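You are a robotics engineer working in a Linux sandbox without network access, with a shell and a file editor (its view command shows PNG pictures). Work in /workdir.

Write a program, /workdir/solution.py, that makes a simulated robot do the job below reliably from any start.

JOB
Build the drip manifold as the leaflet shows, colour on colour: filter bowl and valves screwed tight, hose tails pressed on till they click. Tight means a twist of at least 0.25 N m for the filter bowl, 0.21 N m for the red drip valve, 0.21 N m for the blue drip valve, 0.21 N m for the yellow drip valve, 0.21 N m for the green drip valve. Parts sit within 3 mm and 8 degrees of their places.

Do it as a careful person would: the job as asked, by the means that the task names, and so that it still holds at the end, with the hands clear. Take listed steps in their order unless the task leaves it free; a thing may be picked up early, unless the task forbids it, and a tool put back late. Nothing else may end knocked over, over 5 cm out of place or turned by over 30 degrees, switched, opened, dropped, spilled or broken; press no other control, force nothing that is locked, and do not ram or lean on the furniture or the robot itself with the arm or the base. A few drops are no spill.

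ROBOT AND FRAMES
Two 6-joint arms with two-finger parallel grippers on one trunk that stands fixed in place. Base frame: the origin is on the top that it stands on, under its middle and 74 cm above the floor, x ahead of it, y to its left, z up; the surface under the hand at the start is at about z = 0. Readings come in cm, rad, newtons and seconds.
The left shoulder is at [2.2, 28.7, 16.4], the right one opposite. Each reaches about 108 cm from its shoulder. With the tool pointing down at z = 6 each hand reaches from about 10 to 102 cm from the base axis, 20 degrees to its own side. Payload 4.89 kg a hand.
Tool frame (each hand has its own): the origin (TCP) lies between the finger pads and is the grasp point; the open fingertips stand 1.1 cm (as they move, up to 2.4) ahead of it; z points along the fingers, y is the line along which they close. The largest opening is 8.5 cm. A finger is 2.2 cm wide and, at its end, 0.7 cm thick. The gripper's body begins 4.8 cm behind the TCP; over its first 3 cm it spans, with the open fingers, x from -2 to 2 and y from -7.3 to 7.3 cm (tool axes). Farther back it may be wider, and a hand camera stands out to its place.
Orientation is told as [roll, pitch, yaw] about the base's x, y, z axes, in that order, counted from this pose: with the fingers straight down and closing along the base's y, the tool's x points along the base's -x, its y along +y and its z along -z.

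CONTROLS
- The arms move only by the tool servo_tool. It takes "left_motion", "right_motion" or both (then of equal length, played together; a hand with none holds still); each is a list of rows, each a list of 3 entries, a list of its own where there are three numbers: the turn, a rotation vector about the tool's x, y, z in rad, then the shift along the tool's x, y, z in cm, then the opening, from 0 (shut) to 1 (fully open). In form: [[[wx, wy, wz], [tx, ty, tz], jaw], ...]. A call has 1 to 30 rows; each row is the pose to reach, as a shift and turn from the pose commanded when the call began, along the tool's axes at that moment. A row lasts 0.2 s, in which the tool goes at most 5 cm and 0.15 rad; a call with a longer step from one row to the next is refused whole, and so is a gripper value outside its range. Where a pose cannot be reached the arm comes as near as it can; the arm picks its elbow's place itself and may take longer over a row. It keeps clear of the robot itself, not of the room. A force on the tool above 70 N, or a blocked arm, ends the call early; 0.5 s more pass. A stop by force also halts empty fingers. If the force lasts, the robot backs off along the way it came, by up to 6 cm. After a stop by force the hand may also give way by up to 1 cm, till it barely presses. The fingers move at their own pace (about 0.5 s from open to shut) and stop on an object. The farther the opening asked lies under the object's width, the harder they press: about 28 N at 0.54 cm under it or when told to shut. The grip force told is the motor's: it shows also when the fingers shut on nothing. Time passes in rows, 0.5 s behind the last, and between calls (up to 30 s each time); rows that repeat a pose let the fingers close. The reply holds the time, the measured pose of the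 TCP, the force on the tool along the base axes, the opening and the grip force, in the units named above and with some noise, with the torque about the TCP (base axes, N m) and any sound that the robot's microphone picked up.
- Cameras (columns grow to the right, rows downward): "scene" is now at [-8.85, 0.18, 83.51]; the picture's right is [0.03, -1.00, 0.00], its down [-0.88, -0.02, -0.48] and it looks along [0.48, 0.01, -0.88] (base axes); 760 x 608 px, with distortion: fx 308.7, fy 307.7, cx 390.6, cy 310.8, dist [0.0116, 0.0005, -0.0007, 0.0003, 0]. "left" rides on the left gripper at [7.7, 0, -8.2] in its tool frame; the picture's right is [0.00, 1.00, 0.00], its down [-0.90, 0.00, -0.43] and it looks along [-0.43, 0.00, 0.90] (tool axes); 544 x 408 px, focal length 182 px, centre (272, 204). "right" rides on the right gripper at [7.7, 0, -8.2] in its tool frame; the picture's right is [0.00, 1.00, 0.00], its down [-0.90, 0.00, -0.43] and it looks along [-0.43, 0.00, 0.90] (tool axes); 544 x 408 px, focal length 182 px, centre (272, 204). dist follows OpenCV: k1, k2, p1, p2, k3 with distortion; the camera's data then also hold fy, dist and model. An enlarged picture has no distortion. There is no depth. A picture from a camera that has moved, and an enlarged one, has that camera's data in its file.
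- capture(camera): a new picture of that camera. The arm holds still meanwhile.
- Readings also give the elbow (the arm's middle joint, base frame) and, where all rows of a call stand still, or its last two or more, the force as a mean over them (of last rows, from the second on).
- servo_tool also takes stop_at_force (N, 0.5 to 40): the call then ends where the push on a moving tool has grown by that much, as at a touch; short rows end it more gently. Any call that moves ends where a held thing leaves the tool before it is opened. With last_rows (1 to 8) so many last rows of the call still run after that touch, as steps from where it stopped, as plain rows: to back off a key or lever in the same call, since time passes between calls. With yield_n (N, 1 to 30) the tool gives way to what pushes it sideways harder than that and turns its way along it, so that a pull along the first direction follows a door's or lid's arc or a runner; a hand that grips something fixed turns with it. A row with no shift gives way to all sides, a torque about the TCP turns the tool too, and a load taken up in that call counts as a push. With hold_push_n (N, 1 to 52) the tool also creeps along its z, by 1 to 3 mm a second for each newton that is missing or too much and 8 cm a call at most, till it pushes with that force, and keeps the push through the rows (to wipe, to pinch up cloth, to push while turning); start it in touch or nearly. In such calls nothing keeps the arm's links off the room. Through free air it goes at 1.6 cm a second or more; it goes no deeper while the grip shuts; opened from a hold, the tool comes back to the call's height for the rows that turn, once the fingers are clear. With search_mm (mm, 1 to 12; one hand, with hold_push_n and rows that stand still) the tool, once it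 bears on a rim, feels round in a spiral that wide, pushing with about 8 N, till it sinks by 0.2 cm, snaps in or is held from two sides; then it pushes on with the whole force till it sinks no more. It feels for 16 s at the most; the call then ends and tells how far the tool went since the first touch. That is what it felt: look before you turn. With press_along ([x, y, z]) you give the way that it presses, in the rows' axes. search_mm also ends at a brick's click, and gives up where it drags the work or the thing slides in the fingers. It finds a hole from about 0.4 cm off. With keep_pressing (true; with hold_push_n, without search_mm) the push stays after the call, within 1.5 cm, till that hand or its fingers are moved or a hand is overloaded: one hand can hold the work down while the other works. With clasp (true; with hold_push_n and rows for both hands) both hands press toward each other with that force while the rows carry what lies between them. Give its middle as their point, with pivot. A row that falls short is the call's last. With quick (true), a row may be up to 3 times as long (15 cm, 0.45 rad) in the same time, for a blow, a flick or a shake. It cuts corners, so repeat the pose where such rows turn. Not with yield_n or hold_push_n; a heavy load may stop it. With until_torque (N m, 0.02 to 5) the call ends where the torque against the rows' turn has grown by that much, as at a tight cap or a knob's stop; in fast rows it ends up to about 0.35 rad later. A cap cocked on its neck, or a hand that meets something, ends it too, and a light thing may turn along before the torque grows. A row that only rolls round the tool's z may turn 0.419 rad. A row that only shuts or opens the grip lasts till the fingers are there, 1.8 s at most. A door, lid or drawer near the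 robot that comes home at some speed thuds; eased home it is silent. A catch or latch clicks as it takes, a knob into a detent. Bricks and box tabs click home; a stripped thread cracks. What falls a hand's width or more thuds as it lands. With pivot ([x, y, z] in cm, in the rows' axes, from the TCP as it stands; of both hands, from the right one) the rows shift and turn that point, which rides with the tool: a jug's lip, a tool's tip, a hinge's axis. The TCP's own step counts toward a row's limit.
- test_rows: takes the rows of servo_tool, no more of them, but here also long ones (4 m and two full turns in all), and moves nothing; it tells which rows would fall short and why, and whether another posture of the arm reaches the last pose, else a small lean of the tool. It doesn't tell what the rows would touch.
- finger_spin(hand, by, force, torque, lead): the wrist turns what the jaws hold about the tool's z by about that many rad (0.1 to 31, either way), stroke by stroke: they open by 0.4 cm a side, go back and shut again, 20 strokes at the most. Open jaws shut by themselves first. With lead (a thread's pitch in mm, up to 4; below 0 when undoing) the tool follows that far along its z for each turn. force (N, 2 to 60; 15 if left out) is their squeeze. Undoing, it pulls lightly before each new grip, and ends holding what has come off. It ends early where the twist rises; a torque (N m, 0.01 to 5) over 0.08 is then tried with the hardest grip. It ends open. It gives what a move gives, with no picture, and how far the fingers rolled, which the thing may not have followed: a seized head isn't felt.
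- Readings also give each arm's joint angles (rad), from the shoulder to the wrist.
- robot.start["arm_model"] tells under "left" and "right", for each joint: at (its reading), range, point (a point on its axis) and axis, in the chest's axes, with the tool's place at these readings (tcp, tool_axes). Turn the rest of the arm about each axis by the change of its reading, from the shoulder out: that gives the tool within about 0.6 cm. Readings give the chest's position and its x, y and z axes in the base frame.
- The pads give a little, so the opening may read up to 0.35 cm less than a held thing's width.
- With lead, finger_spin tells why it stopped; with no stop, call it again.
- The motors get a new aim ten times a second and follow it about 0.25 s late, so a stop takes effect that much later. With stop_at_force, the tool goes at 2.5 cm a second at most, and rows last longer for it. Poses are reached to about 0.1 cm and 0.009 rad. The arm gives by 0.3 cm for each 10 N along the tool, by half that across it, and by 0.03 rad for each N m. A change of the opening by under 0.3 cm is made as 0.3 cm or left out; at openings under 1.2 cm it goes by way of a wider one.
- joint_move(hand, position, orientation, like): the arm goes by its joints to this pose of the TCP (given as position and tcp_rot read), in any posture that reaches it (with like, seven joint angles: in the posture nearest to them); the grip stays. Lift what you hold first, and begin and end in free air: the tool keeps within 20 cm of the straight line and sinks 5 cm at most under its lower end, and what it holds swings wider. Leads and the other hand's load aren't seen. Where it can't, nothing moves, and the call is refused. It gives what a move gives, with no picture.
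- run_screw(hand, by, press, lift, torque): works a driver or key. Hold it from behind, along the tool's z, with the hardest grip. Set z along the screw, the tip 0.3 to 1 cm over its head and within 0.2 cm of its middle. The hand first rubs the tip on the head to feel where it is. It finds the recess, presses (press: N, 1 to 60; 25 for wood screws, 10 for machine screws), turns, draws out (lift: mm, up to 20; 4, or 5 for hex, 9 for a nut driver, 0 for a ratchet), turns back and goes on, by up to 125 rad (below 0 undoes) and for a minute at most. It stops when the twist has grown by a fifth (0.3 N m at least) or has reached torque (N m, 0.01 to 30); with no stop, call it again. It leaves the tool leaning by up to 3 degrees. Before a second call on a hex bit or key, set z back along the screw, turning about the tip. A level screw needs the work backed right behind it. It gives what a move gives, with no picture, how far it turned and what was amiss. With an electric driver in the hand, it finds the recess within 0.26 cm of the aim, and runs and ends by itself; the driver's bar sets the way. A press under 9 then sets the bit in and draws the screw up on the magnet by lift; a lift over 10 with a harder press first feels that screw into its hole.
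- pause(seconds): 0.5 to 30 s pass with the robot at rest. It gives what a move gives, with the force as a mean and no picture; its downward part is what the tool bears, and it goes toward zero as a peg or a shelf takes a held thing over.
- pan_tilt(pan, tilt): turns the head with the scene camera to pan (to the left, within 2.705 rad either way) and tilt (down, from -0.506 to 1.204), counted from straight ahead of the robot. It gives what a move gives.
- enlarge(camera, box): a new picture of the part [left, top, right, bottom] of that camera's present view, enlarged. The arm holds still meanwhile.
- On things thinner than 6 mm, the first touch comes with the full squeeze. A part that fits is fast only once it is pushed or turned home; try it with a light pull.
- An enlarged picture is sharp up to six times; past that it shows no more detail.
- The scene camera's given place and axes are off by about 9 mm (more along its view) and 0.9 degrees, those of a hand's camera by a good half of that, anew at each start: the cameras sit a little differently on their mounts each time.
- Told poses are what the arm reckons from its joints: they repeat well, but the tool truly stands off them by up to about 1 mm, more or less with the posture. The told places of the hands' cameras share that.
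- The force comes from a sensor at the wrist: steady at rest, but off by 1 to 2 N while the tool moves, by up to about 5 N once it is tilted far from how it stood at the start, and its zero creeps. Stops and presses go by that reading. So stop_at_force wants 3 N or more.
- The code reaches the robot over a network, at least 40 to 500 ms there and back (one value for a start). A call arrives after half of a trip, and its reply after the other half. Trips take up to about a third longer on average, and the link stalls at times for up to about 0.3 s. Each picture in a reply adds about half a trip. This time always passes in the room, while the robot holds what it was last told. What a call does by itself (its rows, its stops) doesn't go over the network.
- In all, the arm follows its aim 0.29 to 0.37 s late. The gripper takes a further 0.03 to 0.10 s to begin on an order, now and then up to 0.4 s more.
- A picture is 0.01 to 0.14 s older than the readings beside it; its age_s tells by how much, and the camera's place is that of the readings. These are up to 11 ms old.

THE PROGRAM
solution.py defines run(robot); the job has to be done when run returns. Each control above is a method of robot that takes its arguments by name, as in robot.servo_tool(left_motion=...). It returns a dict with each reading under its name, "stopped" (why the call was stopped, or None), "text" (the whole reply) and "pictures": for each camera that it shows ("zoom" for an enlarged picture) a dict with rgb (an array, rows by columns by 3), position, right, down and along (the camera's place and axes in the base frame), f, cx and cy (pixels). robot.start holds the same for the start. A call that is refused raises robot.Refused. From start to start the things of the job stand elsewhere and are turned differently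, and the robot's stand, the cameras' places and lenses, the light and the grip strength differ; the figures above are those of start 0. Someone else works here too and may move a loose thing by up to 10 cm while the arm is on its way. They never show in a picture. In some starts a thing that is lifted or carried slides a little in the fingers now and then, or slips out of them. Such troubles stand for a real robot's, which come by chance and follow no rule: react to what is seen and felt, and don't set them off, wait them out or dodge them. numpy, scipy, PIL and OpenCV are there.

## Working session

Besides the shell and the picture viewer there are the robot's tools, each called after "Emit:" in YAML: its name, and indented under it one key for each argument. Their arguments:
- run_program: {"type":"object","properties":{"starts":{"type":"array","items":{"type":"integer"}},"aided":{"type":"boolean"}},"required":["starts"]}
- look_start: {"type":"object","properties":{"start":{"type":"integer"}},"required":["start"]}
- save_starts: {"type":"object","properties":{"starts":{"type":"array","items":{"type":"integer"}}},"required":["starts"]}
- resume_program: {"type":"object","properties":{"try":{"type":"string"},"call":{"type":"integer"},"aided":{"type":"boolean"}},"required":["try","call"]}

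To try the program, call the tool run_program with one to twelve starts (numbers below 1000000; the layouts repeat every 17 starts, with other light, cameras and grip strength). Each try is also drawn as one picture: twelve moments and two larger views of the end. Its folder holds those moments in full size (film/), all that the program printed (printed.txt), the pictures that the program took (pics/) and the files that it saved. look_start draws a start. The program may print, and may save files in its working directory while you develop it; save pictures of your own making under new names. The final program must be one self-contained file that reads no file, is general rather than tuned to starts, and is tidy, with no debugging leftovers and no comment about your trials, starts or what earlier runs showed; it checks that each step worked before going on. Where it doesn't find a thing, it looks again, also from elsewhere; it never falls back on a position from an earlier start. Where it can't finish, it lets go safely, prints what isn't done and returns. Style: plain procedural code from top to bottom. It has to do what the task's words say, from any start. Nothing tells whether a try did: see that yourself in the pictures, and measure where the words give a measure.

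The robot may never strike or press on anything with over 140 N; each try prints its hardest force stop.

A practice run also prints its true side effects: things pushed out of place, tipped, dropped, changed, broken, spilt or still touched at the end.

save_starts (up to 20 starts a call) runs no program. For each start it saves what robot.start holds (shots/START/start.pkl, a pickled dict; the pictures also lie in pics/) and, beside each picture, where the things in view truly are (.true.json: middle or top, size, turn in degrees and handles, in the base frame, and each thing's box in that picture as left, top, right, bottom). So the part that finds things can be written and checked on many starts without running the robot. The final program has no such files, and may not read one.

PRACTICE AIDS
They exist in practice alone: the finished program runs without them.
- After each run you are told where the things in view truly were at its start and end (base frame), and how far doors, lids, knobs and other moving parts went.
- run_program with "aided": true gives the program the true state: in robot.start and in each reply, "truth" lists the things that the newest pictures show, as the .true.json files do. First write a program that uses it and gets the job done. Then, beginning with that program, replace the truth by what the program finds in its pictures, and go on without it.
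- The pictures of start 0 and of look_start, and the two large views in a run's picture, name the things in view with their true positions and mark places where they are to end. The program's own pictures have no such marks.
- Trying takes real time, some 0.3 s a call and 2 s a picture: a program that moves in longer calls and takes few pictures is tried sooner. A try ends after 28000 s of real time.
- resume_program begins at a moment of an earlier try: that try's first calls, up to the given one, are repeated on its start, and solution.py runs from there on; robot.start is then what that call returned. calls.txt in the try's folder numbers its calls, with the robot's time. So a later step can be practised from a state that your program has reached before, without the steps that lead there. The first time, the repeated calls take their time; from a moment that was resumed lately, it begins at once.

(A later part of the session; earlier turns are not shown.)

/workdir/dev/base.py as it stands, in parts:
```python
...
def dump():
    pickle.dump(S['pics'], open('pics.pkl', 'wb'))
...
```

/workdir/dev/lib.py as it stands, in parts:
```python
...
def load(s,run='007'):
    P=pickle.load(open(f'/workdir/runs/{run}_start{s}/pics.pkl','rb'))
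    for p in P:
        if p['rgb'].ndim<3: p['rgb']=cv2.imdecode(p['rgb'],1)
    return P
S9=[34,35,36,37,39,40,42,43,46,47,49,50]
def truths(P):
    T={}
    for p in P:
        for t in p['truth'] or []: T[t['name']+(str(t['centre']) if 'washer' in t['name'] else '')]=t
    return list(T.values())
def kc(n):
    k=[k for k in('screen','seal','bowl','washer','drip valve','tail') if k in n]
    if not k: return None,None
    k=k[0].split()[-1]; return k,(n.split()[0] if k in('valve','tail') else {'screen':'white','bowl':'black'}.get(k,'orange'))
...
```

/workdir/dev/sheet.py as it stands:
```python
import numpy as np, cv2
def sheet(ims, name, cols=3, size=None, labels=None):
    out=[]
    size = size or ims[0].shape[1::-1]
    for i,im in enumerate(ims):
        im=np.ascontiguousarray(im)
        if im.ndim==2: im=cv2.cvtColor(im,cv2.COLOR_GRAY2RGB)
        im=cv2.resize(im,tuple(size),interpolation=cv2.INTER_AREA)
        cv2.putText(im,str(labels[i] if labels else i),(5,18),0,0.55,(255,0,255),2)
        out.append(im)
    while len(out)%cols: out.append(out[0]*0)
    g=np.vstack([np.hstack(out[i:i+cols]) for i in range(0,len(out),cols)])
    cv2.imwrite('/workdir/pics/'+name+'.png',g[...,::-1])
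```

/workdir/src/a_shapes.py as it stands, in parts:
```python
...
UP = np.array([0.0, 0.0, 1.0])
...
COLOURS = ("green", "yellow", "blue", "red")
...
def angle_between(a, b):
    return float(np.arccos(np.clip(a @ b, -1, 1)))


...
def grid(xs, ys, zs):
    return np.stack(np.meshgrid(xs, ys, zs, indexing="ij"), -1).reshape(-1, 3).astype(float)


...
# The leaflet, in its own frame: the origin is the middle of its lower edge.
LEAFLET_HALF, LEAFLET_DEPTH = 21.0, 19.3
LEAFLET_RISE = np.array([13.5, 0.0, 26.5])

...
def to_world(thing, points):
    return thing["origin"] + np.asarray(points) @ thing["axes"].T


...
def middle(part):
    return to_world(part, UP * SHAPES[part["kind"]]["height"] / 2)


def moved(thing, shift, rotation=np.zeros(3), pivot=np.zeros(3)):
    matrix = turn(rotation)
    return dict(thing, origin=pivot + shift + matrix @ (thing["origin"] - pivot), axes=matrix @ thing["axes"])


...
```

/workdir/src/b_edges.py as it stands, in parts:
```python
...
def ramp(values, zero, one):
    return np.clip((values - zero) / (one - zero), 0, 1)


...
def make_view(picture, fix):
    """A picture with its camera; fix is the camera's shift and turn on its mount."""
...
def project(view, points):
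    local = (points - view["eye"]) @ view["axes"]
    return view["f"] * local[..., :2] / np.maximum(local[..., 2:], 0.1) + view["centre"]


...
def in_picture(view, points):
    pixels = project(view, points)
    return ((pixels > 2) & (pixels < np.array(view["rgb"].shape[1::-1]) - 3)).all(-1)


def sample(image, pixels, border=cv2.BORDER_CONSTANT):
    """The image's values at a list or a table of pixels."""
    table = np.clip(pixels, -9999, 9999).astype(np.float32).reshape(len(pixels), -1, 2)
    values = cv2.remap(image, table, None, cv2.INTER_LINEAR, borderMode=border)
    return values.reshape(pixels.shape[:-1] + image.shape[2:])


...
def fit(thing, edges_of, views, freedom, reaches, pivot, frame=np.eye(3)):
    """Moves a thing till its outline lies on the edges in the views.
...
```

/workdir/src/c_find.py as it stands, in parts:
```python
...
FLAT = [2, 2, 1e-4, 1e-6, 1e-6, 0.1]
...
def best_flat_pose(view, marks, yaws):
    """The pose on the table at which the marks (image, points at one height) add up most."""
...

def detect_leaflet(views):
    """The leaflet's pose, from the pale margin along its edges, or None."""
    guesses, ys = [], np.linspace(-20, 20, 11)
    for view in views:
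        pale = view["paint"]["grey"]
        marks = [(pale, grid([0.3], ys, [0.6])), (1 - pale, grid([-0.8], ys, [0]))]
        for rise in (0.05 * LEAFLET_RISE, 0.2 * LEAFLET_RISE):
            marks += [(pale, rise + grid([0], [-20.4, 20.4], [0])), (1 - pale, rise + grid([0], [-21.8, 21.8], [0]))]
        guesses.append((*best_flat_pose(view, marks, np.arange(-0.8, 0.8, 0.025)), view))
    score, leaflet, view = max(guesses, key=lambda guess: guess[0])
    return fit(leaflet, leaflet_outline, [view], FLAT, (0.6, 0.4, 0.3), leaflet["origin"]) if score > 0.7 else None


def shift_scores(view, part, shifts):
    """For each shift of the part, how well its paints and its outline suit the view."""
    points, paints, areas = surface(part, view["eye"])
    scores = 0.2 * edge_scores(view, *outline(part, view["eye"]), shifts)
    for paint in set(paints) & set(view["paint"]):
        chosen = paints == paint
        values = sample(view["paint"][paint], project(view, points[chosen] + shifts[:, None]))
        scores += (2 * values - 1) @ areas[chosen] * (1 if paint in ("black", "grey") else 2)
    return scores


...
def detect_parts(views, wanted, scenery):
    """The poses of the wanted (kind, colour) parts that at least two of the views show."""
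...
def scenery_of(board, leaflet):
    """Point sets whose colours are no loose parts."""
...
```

View /workdir/pics/a.png

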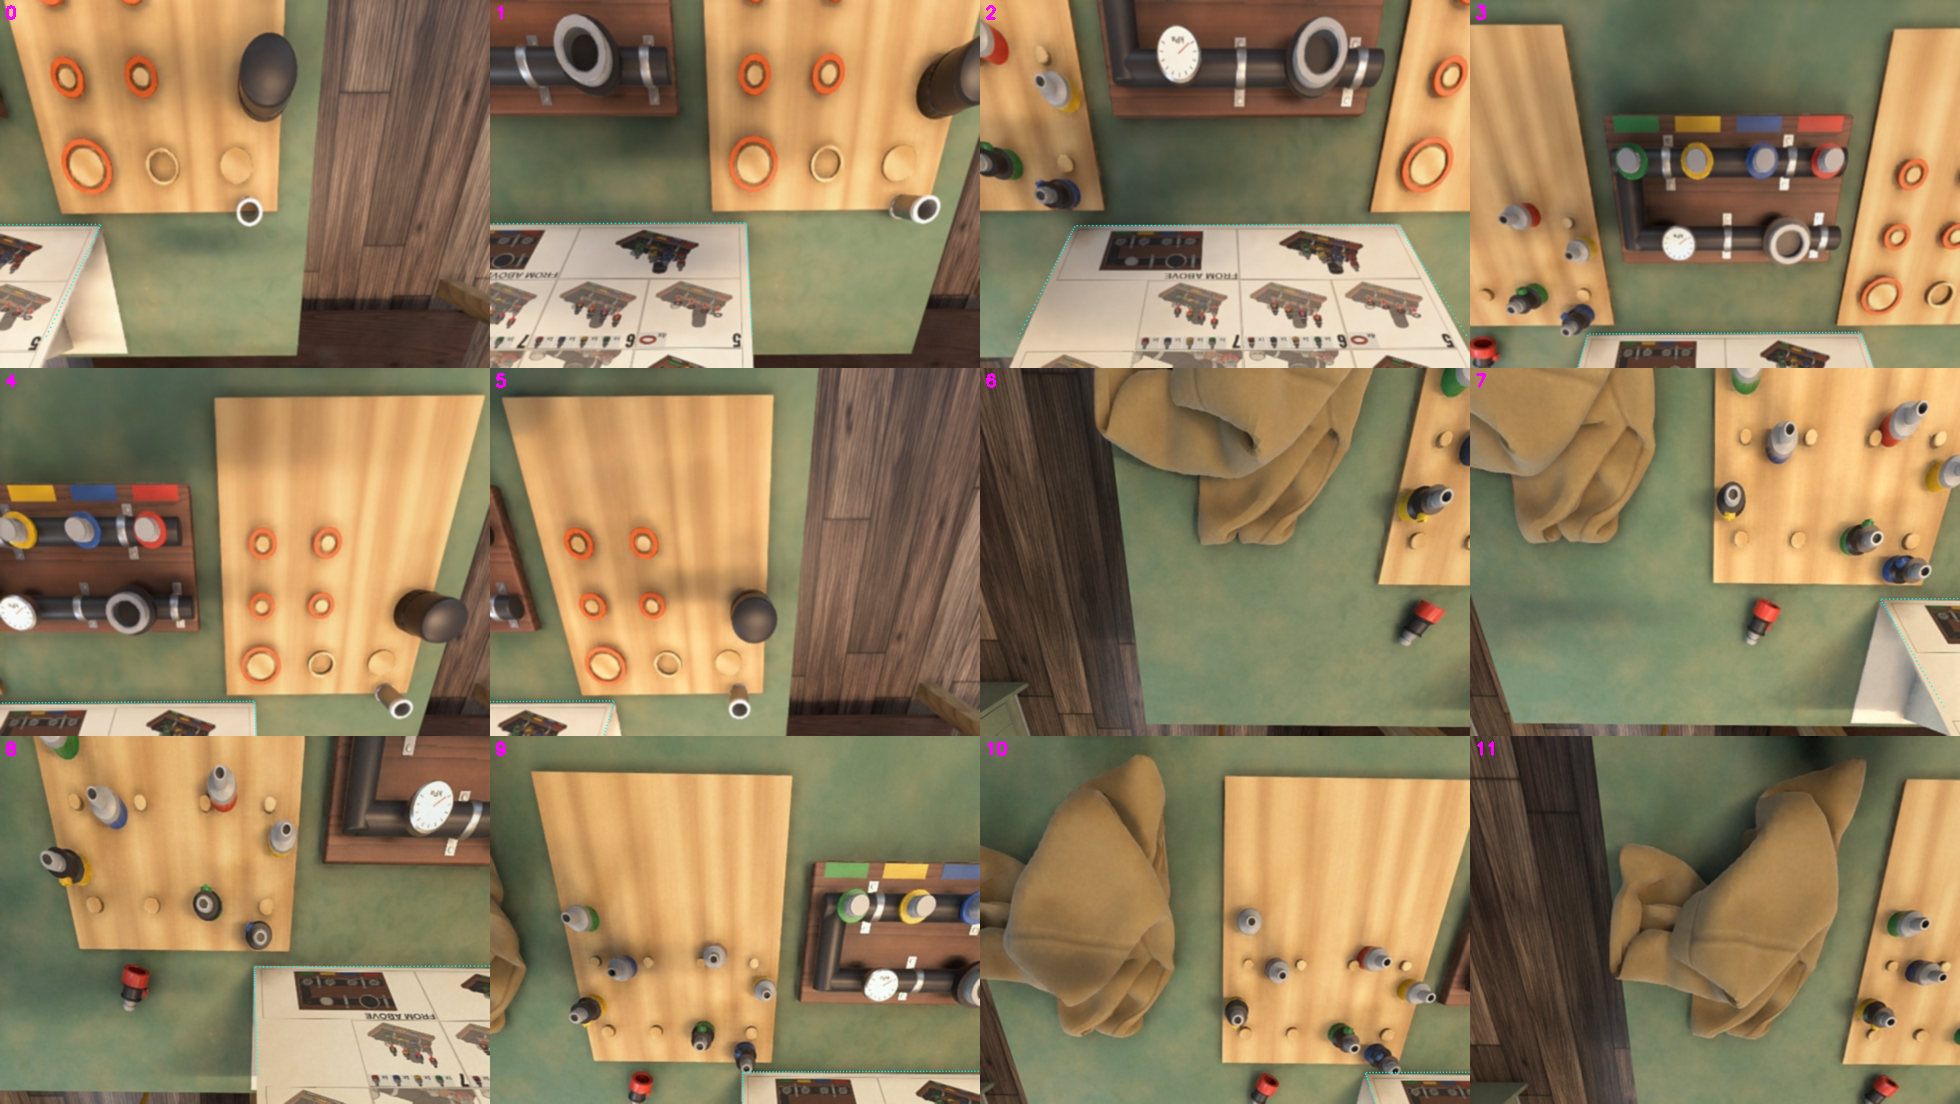

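```bash
cd /workdir && cat > dev/t5.py <<'E'
from lib import *
FIX=pickle.load(open('dev/fix9.pkl','rb')); ims=[]
for s in S9:
    P=load(s,'009')[:12]; V=[make_view(p,FIX[s,p['cam']]) for p in P]; l=FIX[s,'leaf'] or FIX[34,'leaf']
    l2=fit(l,leaflet_outline,V,[1,1,.3,.02,.2,.1],(.8,.6,.5,.4,.3,.3,.2),l['origin'])
    H=np.vstack([cv2.cvtColor(sample(V[i]['rgb'],project(V[i],X[in_picture(V[i],X)]))[None],cv2.COLOR_RGB2HSV)[0] for i in(1,2,8) for X in [to_world(l2,grid([0.3],np.linspace(-20,20,21),[.55]))]])
    print(s,l2['origin'],l2['axes']@LEAFLET_RISE,np.percentile(H,[10,90],axis=0).T.ravel(),[t['centre']+t['size'] for t in truths(P) if 'leaf' in t['name']])
E
python dev/t5.py
```

```text
34 [51.665  1.999  0.472] [14.788  0.022 25.803] [ 36.062  42.747   0.152   0.235 121.103 171.061] []
35 [51.633 11.922  0.461] [14.825  0.019 25.782] [ 26.209  29.354   0.145   0.221 145.128 190.202] []
36 [51.647  2.058  0.454] [14.822  0.083 25.784] [ 29.36   32.403   0.223   0.284 132.436 208.409] []
37 [51.915 15.953  0.463] [14.691  0.073 25.858] [ 22.488  34.007   0.097   0.154 140.632 206.775] []
39 [52.31  18.664  0.442] [14.635  0.296 25.889] [ 30.499  34.877   0.16    0.24  133.01  191.482] []
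40 [52.007 11.326  0.429] [14.841 -0.294 25.771] [ 31.748  37.066   0.177   0.249 138.184 209.46 ] [[61.7, 11.2, 13.3, 42.0, 19.3, 26.5]]
42 [52.262 11.548  0.44 ] [14.837 -0.177 25.774] [ 30.275  34.671   0.1     0.205 141.806 198.501] [[61.9, 11.5, 13.3, 42.0, 19.3, 26.5]]
43 [51.676  2.134  0.418] [14.821  0.052 25.784] [ 26.789  41.608   0.129   0.21  125.663 195.132] []
46 [52.381  3.008  0.405] [14.544 -0.361 25.939] [ 25.718  33.255   0.062   0.201 135.109 198.953] []
47 [51.851  5.878  0.443] [14.813  0.169 25.788] [ 34.504  41.012   0.1     0.228 145.856 236.676] []
49 [51.489 11.912  0.441] [14.914 -0.052 25.731] [ 25.757  35.182   0.059   0.147 129.504 187.906] []
50 [51.755 12.072  0.501] [14.747 -0.067 25.827] [ 29.525  35.965   0.147   0.242 149.329 204.677] []
```

```bash
cd /workdir && python - <<'E'
s=open('src/a_shapes.py').read()
s=s.replace('''LEAFLET_HALF, LEAFLET_DEPTH = 21.0, 19.3
LEAFLET_RISE = np.array([13.5, 0.0, 26.5])''','''LEAFLET_HALF, LEAFLET_DEPTH, LEAFLET_FOOT = 21.0, 19.3, 0.45
LEAFLET_RISE = np.array([14.85, 0.0, 25.75])''')
open('src/a_shapes.py','w').write(s)
s=open('src/c_find.py').read()
a=s.index('def detect_leaflet'); b=s.index('def shift_scores')
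s=s[:a]+'''def detect_leaflet(views):
    """The leaflet's pose, from the pale margin along its edges, or None."""
    guesses, ys = [], np.linspace(-20, 20, 11)
    for view in views:
        brightest = view["rgb"].max(2) + 1
        paper = ramp(view["rgb"].min(2) / brightest, 0.6, 0.7) * ramp(view["rgb"][..., 0] / brightest, 0.92, 0.97)
        paper *= ramp(brightest, 85, 115)
        marks = [(paper, grid([0.3], ys, [1])), (1 - paper, grid([-0.8], ys, [0]))]
        for rise in (0.07 * LEAFLET_RISE, 0.2 * LEAFLET_RISE):
            marks += [(paper, rise + grid([0], [-20.4, 20.4], [0])), (1 - paper, rise + grid([0], [-21.8, 21.8], [0]))]
        guesses.append(best_flat_pose(view, marks, np.arange(-0.8, 0.8, 0.025)))
    score, leaflet = max(guesses, key=lambda guess: guess[0])
    leaflet = moved(leaflet, LEAFLET_FOOT * UP)
    return fit(leaflet, leaflet_outline, views, FLAT, (0.8, 0.6, 0.4, 0.3), leaflet["origin"]) if score > 0.7 else None


'''+s[b:]
open('src/c_find.py','w').write(s)
E
cat > dev/t6.py <<'E'
from lib import *
FIX=pickle.load(open('dev/fix9.pkl','rb')); ims=[]; lab=[]; W={}
ALL=[('screen','white'),('seal','orange'),('bowl','black')]+[('washer','orange')]*4+[(k,c) for k in('valve','tail') for c in COLOURS]
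for s in S9:
    P=load(s,'009')[:12]; T=truths(P); V=[make_view(p,FIX[s,p['cam']]) for p in P]; b=FIX[s,'board']; l=detect_leaflet(V); t0=time.time(); out=[]
    F=detect_parts(V,ALL,scenery_of(b,l)); W[s]=(b,l,F,T)
    for f in F:
        t=min([t for t in T if kc(t['name'])==(f['kind'],f['colour'])],key=lambda t:np.linalg.norm(middle(f)-t['centre'])); e=np.linalg.norm(middle(f)-t['centre']); dt=np.degrees(angle_between(UP,f['axes'][:,2]))-t['tilt']
        out.append(f"{f['colour'][0]}{f['kind'][0]} {f['likeness']*100:.0f}/{e*100:.0f}/{dt:.0f}")
    print(s,l['origin'][:2],len(F),round(time.time()-t0),' '.join(out),flush=True)
pickle.dump(W,open('dev/w9.pkl','wb'))
E
python dev/t6.py
```

```text
34 [51.675  2.003] 15 5 ws 81/4/0 os 83/13/5 bb 89/4/0 ow 82/5/4 ow 81/7/1 ow 79/5/0 ow 74/34/1 gv 68/8/1 yv 72/11/1 bv 84/6/0 rv 63/6/1 gt 65/5/3 yt 66/15/3 bt 76/18/2 rt 74/6/1
35 [35.539  6.46 ] 15 31 ws 52/2479/95 os 82/7/5 bb 89/2/1 ow 89/2/1 ow 83/29/2 ow 83/3/9 ow 79/9/9 gv 67/7/-0 yv 81/10/2 bv 59/2122/176 rv 75/13/1 gt 84/12/1 yt 83/9/1 bt 84/12/0 rt 87/12/1
36 [ 56.893 -34.358] 15 22 ws 80/4/0 os 78/1/5 bb 72/38/-8 ow 85/4/4 ow 82/5/3 ow 81/7/1 ow 75/3/1 gv 51/27/1 yv 61/27/1 bv 82/8/0 rv 69/22/0 gt 66/22/3 yt 70/36/1 bt 65/28/2 rt 65/32/5
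37 [51.913 15.95 ] 15 20 ws 82/14/0 os 79/9/5 bb 91/9/0 ow 89/7/3 ow 83/7/8 ow 79/12/1 ow 79/8/10 gv 63/17/-1 yv 67/33/0 bv 78/17/0 rv 56/23/-5 gt 85/9/1 yt 77/13/1 bt 63/24/2 rt 88/8/0
39 [52.3  18.67] 15 20 ws 82/7/0 os 81/7/5 bb 87/7/0 ow 80/16/1 ow 80/9/8 ow 79/23/3 ow 78/9/9 gv 64/12/-1 yv 71/18/-1 bv 78/10/1 rv 58/14/1 gt 68/26/-0 yt 72/11/2 bt 67/10/1 rt 76/21/1
40 [52.336 28.022] 15 33 ws 49/4032/64 os 80/12/4 bb 70/9/1 ow 82/15/2 ow 81/10/2 ow 81/19/2 ow 76/15/3 gv 65/21/-0 yv 67/18/1 bv 79/1/0 rv 78/10/0 gt 73/15/1 yt 79/16/1 bt 86/12/1 rt 85/13/1
42 [52.471 28.257] 15 6 ws 71/6/1 os 82/8/2 bb 89/10/0 ow 83/6/5 ow 81/7/4 ow 80/5/1 ow 78/10/1 gv 72/14/0 yv 82/6/1 bv 75/7/0 rv 83/15/0 gt 86/10/1 yt 83/3/1 bt 77/10/0 rt 79/7/0
43 [51.667  2.138] 15 7 ws 68/7/1 os 73/23/7 bb 63/64/-16 ow 76/10/2 ow 72/9/7 ow 68/4/3 ow 68/40/7 gv 80/22/0 yv 67/21/1 bv 69/13/1 rv 75/8/0 gt 56/4/4 yt 74/20/1 bt 57/19/3 rt 65/19/1
46 [52.375  2.994] 15 4 ws 69/23/2 os 75/16/7 bb 80/20/-0 ow 78/10/9 ow 70/23/4 ow 70/23/3 ow 67/11/7 gv 86/13/0 yv 83/7/0 bv 77/9/-1 rv 86/6/0 gt 85/10/0 yt 82/11/0 bt 93/9/0 rt 72/15/2
47 [51.825  5.877] 15 30 ws 75/7/1 os 74/9/5 bb 88/5/-0 ow 81/9/3 ow 79/15/4 ow 75/7/7 ow 74/7/7 gv 53/27/0 yv 56/24/-2 bv 70/12/1 rv 66/14/1 gt 71/30/2 yt 72/52/7 bt 66/22/1 rt 58/3076/20
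49 [51.514 11.896] 15 5 ws 63/13/4 os 75/21/6 bb 83/8/0 ow 79/9/5 ow 75/14/9 ow 74/6/2 ow 70/19/7 gv 76/12/0 yv 79/16/1 bv 67/14/1 rv 75/15/0 gt 75/6/0 yt 80/17/0 bt 80/17/2 rt 69/26/3
50 [ 56.38  -24.669] 15 53 ws 48/2828/102 os 78/16/5 bb 63/10/1 ow 78/10/6 ow 77/14/2 ow 76/23/4 ow 76/14/9 gv 77/27/0 yv 71/11/2 bv 65/20/1 rv 56/23/-1 gt 77/36/3 yt 75/24/0 bt 58/24/2 rt 76/24/2
```

```bash
cd /workdir && ls -la . src dev && cat src/a_shapes.py
```

```text
.:
total 96
drwxr-xr-x  8 agent agent  4096 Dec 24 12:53 .
drwxr-xr-x 22 root  root   4096 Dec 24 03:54 ..
drwxr-xr-x  2 agent agent  4096 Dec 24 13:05 dev
-rw-r--r--  1 agent agent 17507 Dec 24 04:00 layouts.txt
drwxr-xr-x  2 agent agent  4096 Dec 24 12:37 pics
drwxr-xr-x 37 agent agent  4096 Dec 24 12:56 runs
drwxr-xr-x 19 agent agent  4096 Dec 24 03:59 shots
-rw-r--r--  1 agent agent 37966 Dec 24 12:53 solution.py
drwxr-xr-x  2 agent agent  4096 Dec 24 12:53 src
drwxr-xr-x  3 agent agent  4096 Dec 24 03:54 start0

dev:
total 2076
drwxr-xr-x 2 agent agent    4096 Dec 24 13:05 .
drwxr-xr-x 8 agent agent    4096 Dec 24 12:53 ..
-rw-r--r-- 1 agent agent    3543 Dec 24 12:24 base.py
-rw-r--r-- 1 agent agent     272 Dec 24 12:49 cal0.npy
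-rw-r--r-- 1 agent agent 1929116 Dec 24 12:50 col.pkl
-rw-r--r-- 1 agent agent    2254 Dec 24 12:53 debug.py
-rw-r--r-- 1 agent agent    1445 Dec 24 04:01 e1.py
-rw-r--r-- 1 agent agent    1984 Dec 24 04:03 e2.py
-rw-r--r-- 1 agent agent    7064 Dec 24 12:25 e3.py
-rw-r--r-- 1 agent agent    1932 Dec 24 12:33 e4.py
-rw-r--r-- 1 agent agent    7266 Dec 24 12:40 e5.py
-rw-r--r-- 1 agent agent    1195 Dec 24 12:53 e6.py
-rw-r--r-- 1 agent agent    4374 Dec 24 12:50 fix.pkl
-rw-r--r-- 1 agent agent    6389 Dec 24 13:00 fix9.pkl
-rw-r--r-- 1 agent agent    1287 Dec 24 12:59 lib.py
-rw-r--r-- 1 agent agent    3293 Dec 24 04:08 m1.py
-rw-r--r-- 1 agent agent    2983 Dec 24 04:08 m2.py
-rw-r--r-- 1 agent agent    4449 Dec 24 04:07 meas.py
-rw-r--r-- 1 agent agent     612 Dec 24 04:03 sheet.py
-rw-r--r-- 1 agent agent     349 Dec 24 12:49 t0.py
-rw-r--r-- 1 agent agent    2715 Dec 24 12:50 t1.py
-rw-r--r-- 1 agent agent     469 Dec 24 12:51 t2.py
-rw-r--r-- 1 agent agent    1011 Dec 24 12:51 t3.py
-rw-r--r-- 1 agent agent     733 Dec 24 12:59 t4.py
-rw-r--r-- 1 agent agent     628 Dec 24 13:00 t5.py
-rw-r--r-- 1 agent agent     894 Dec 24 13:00 t6.py
-rw-r--r-- 1 agent agent     300 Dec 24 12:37 v7.py
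-rw-r--r-- 1 agent agent   68034 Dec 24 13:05 w9.pkl

src:
total 52
drwxr-xr-x 2 agent agent  4096 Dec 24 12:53 .
drwxr-xr-x 8 agent agent  4096 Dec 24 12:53 ..
-rw-r--r-- 1 agent agent 10422 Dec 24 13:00 a_shapes.py
-rw-r--r-- 1 agent agent  8477 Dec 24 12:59 b_edges.py
-rw-r--r-- 1 agent agent  9473 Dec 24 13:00 c_find.py
-rw-r--r-- 1 agent agent  6793 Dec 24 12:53 d_move.py
"""Builds the drip manifold: screen, seal, bowl, washers, valves, hose tails.

Lengths are in cm, angles in rad. Every part is a solid of revolution whose pose is
found by fitting its outline and its colours to the pictures of the hand cameras.
"""
from types import SimpleNamespace

import cv2
import numpy as np
from scipy.spatial.transform import Rotation

# ---------------------------------------------------------------- geometry

UP = np.array([0.0, 0.0, 1.0])
DOWN = np.diag([-1.0, 1.0, -1.0])
COLOURS = ("green", "yellow", "blue", "red")


def turn(vector):
    return Rotation.from_rotvec(vector).as_matrix()


def unit(vector):
    return vector / (np.linalg.norm(vector, axis=-1, keepdims=True) + 1e-12)


def angle_between(a, b):
    return float(np.arccos(np.clip(a @ b, -1, 1)))


def swing(a, b):
    """Rotation vector of the shortest turn from direction a to direction b."""
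    return unit(np.cross(a, b) + [1e-9, 0, 0]) * angle_between(a, b)


def grid(xs, ys, zs):
    return np.stack(np.meshgrid(xs, ys, zs, indexing="ij"), -1).reshape(-1, 3).astype(float)


def span(low, high, step):
    return np.linspace(low, high, int(np.ceil((high - low) / step)) + 1)


def circle(radius, z, count):
    angles = np.arange(count) * 2 * np.pi / count
    return np.c_[radius * np.cos(angles), radius * np.sin(angles), np.full(count, z)]


def lathe(*corners):
    """Solid of revolution from its section: (radius, height, paint up to the next corner)."""
    profile = np.array([c[:2] for c in corners], float)
    paints = [c[2] for c in corners]
    sides = np.roll(profile, -1, 0) - profile
    lengths = np.hypot(*sides.T)
    normals = np.c_[sides[:, 1], -sides[:, 0]] / lengths[:, None]
    points, facing, areas, point_paints = [], [], [], []
    for corner, side, length, normal, paint in zip(profile, sides, lengths, normals, paints):
        rings = int(np.ceil(length / 0.5))
        for share in (np.arange(rings) + 0.5) / rings:
            radius, z = corner + share * side
            count = max(4, int(14 * radius))
            points.append(circle(radius, z, count))
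            facing.append(circle(normal[0], normal[1], count))
            areas += [2 * np.pi * radius * length / rings / count] * count
            point_paints += [paint] * count
    section = np.zeros((1000, 400), np.uint8)
    cv2.fillPoly(section, [np.int32(np.round(100 * profile + [0, 100]))], 1)
    return dict(profile=profile, paints=paints, sides=sides, lengths=lengths, normals=normals,
                points=np.vstack(points), facing=np.vstack(facing), areas=np.array(areas),
                point_paints=np.array(point_paints), radius=profile[:, 0].max(),
                height=profile[:, 1].max(), section=cv2.erode(section, np.ones((3, 3), np.uint8)))


# The paint "own" stands for the colour of the part; "" is a face of no certain look.
SHAPES = {
    "screen": lathe((1.04, 0, "white"), (1.3, 0, "white"), (1.4, 0.1, "white"), (1.4, 0.65, "white"),
                    (1.32, 0.65, "mesh"), (1.32, 4.95, "white"), (1.4, 4.95, "white"),
                    (1.4, 5.5, "white"), (1.3, 5.6, "white"), (1.04, 5.6, "")),
    "seal": lathe((2.23, 0, "own"), (2.79, 0, "own"), (2.79, 0.35, "own"), (2.23, 0.35, "own")),
    "bowl": lathe((2.2, 0, "black"), (2.72, 0, "black"), (2.72, 2.18, "black"), (2.57, 2.3, "black"),
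                  (2.56, 5.67, "black"), (2.42, 6.32, "black"), (1.5, 6.8, "black"), (0, 6.8, ""),
                  (0, 6.3, "black"), (2.2, 5.7, "black")),
    "washer": lathe((1.1, 0, "own"), (1.65, 0, "own"), (1.65, 0.36, "own"), (1.1, 0.36, "own")),
    "valve": lathe((1.13, 0, "own"), (1.6, 0, "own"), (1.6, 1.8, "black"), (1.2, 2.22, "black"),
                   (1.19, 3.77, "black"), (1.35, 3.84, "black"), (1.35, 4.01, "black"),
                   (0.8, 4.01, "grey"), (0.8, 5.56, "grey"), (0.65, 5.8, "grey"), (0.44, 5.8, ""),
                   (0.44, 1.6, ""), (1.13, 1.6, "")),
    "tail": lathe((0.85, 0, "own"), (1.44, 0, "own"), (1.44, 2.15, "grey"), (1.29, 2.77, "grey"),
                  (0.57, 3.17, "grey"), (0.57, 5.0, "grey"), (0.39, 5.0, ""), (0.39, 2.2, ""),
                  (0.85, 2.2, "")),
    "port": lathe((0, 5.8, ""), (1.6, 5.8, ""), (1.6, 6.24, "own"), (1.05, 6.24, "grey"),
                  (1.05, 7.53, "grey"), (0.91, 7.88, "grey"), (0, 7.88, "")),
    "head": lathe((1.43, 5.5, ""), (2.7, 5.5, ""), (2.7, 6.2, ""), (2.1, 6.2, "grey"),
                  (2.1, 7.52, "grey"), (2.05, 7.64, "grey"), (1.55, 7.64, "grey"), (1.43, 7.49, "")),
    "gauge": lathe((0, 7.22, ""), (1.72, 7.22, ""), (1.72, 7.23, "white"), (0, 7.23, "")),
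}

# The board, in its own frame: the origin is on the table under its middle.
BOARD_HALF = (8.0, 13.5)
BOARD_TOP = 2.12
PORTS = [np.array([-3.39, y, 0.0]) for y in (-9.9, -3.3, 3.3, 9.9)]
HEAD = np.array([4.61, 6.6, 0.0])
GAUGE = np.array([4.61, -5.5, 0.0])
PATCH_X, PATCH_HALF = (-7.8, -6.38), 2.41
# The leaflet, in its own frame: the origin is the middle of its lower edge.
LEAFLET_HALF, LEAFLET_DEPTH, LEAFLET_FOOT = 21.0, 19.3, 0.45
LEAFLET_RISE = np.array([14.85, 0.0, 25.75])


def solid(kind, colour, origin, axes):
    return dict(kind=kind, colour=colour, origin=np.array(origin, float), axes=axes)


def to_world(thing, points):
    return thing["origin"] + np.asarray(points) @ thing["axes"].T


def to_local(thing, points):
    return (np.asarray(points) - thing["origin"]) @ thing["axes"]


def middle(part):
    return to_world(part, UP * SHAPES[part["kind"]]["height"] / 2)


def moved(thing, shift, rotation=np.zeros(3), pivot=np.zeros(3)):
    matrix = turn(rotation)
    return dict(thing, origin=pivot + shift + matrix @ (thing["origin"] - pivot), axes=matrix @ thing["axes"])


def inside(part, points):
    """Which points lie in the material of the part."""
    local = to_local(part, points)
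    rows = np.clip(np.round(100 * local[..., 2] + 100), 0, 999).astype(int)
    columns = np.clip(np.round(100 * np.hypot(local[..., 0], local[..., 1])), 0, 399).astype(int)
    return SHAPES[part["kind"]]["section"][rows, columns] > 0


def hidden(points, eye, parts):
    """Which points the parts hide from the eye."""
    steps = 0.1 + 0.06 * np.arange(36) + 0.006 * np.arange(36) ** 2
    rays = points[:, None] + unit(eye - points)[:, None] * steps[:, None]
    covered = np.zeros(len(points), bool)
    for part in parts:
        covered |= inside(part, rays).any(1)
    return covered


def outline(part, eye):
    """Points and tangents of the part's edges as the eye sees them."""
    shape = SHAPES[part["kind"]]
    local_eye = to_local(part, eye)
    distance, bearing = np.hypot(*local_eye[:2]) + 1e-9, np.arctan2(local_eye[1], local_eye[0])
    points, tangents = [np.zeros((0, 3))], [np.zeros((0, 3))]
    for i, (radius, z) in enumerate(shape["profile"]):
        paints, side, normal = [shape["paints"][i - 1], shape["paints"][i]], shape["sides"][i], shape["normals"][i]
        if radius > 0 and any(paints):
            ring = circle(1, 0, int(24 * radius))
            sight = np.c_[ring @ local_eye - radius, np.full(len(ring), local_eye[2] - z)]
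            facing = sight @ shape["normals"][[i - 1, i]].T / np.linalg.norm(local_eye)
            rim = (facing.prod(1) < 0) & (shape["normals"][i - 1] @ side < 0)
            seam = (facing * shape["lengths"][[i - 1, i]] > 0.07).all(1) & (paints[0] != paints[1])
            points.append(ring[rim | seam] * radius + z * UP)
            tangents.append(np.cross(UP, ring[rim | seam]))
        if paints[1] and normal[0] > 0.01:
            cosine = (normal @ (radius, z) - normal[1] * local_eye[2]) / (normal[0] * distance)
            count = int(shape["lengths"][i] / 0.25) if abs(cosine) < 1 else 0
            for sign in (-1, 1) if count else ():
                angle = bearing + sign * np.arccos(cosine)
                plane = np.array([[np.cos(angle), np.sin(angle), 0], UP])
                points.append(((radius, z) + np.outer((np.arange(count) + 0.5) / count, side)) @ plane)
                tangents.append(np.tile(unit(side) @ plane, (count, 1)))
    points, tangents = to_world(part, np.vstack(points)), np.vstack(tangents) @ part["axes"].T
    seen = ~hidden(points, eye, [part])
    return points[seen], tangents[seen]


def surface(part, eye):
    """Points, paints and apparent areas of the part's faces as the eye sees them."""
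    shape = SHAPES[part["kind"]]
    points = to_world(part, shape["points"])
    cosines = (shape["facing"] @ part["axes"].T * unit(eye - points)).sum(1)
    seen = np.flatnonzero((cosines > 0.1) & (shape["point_paints"] != ""))
    seen = seen[~hidden(points[seen], eye, [part])]
    paints = np.where(shape["point_paints"] == "own", str(part["colour"]), shape["point_paints"])
    return points[seen], paints[seen], (shape["areas"] * cosines)[seen]


def polyline(thing, corners, step):
    """Points and tangents along straight edges given in the thing's frame."""
    corners = to_world(thing, corners)
    points, tangents = [], []
    for a, b in zip(corners[:-1], corners[1:]):
        count = int(np.linalg.norm(b - a) / step)
        points += [a + (b - a) * (k + 0.5) / count for k in range(count)]
        tangents += [unit(b - a)] * count
    return np.array(points), np.array(tangents)


def fittings(board):
    """The ports, the filter head and the gauge of the board."""
    places = [("port", colour, port) for colour, port in zip(board["colours"], PORTS)]
    places += [("head", None, HEAD), ("gauge", None, GAUGE)]
    return [solid(kind, colour, to_world(board, place), board["axes"]) for kind, colour, place in places]


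def mounted_parts(board):
    return [solid(kind, colour, to_world(board, place), board["axes"]) for kind, colour, place in board["mounted"]]


def board_outline(board, eye):
    solids = fittings(board) + mounted_parts(board)
    pieces = [outline(one, eye) for one in solids]
    for port in PORTS:
        corners = [(PATCH_X[i], port[1] + j * PATCH_HALF, BOARD_TOP)
                   for i, j in ((0, -1), (0, 1), (1, 1), (1, -1), (0, -1))]
        pieces.append(polyline(board, corners, 0.45))
    points, tangents = (np.vstack(column) for column in zip(*pieces))
    seen = ~hidden(points, eye, solids)
    return points[seen], tangents[seen]


def leaflet_outline(leaflet, eye):
    side = np.array([0, LEAFLET_HALF, 0])
    return polyline(leaflet, [side + 0.6 * LEAFLET_RISE, side, -side, -side + 0.6 * LEAFLET_RISE], 0.5)
```

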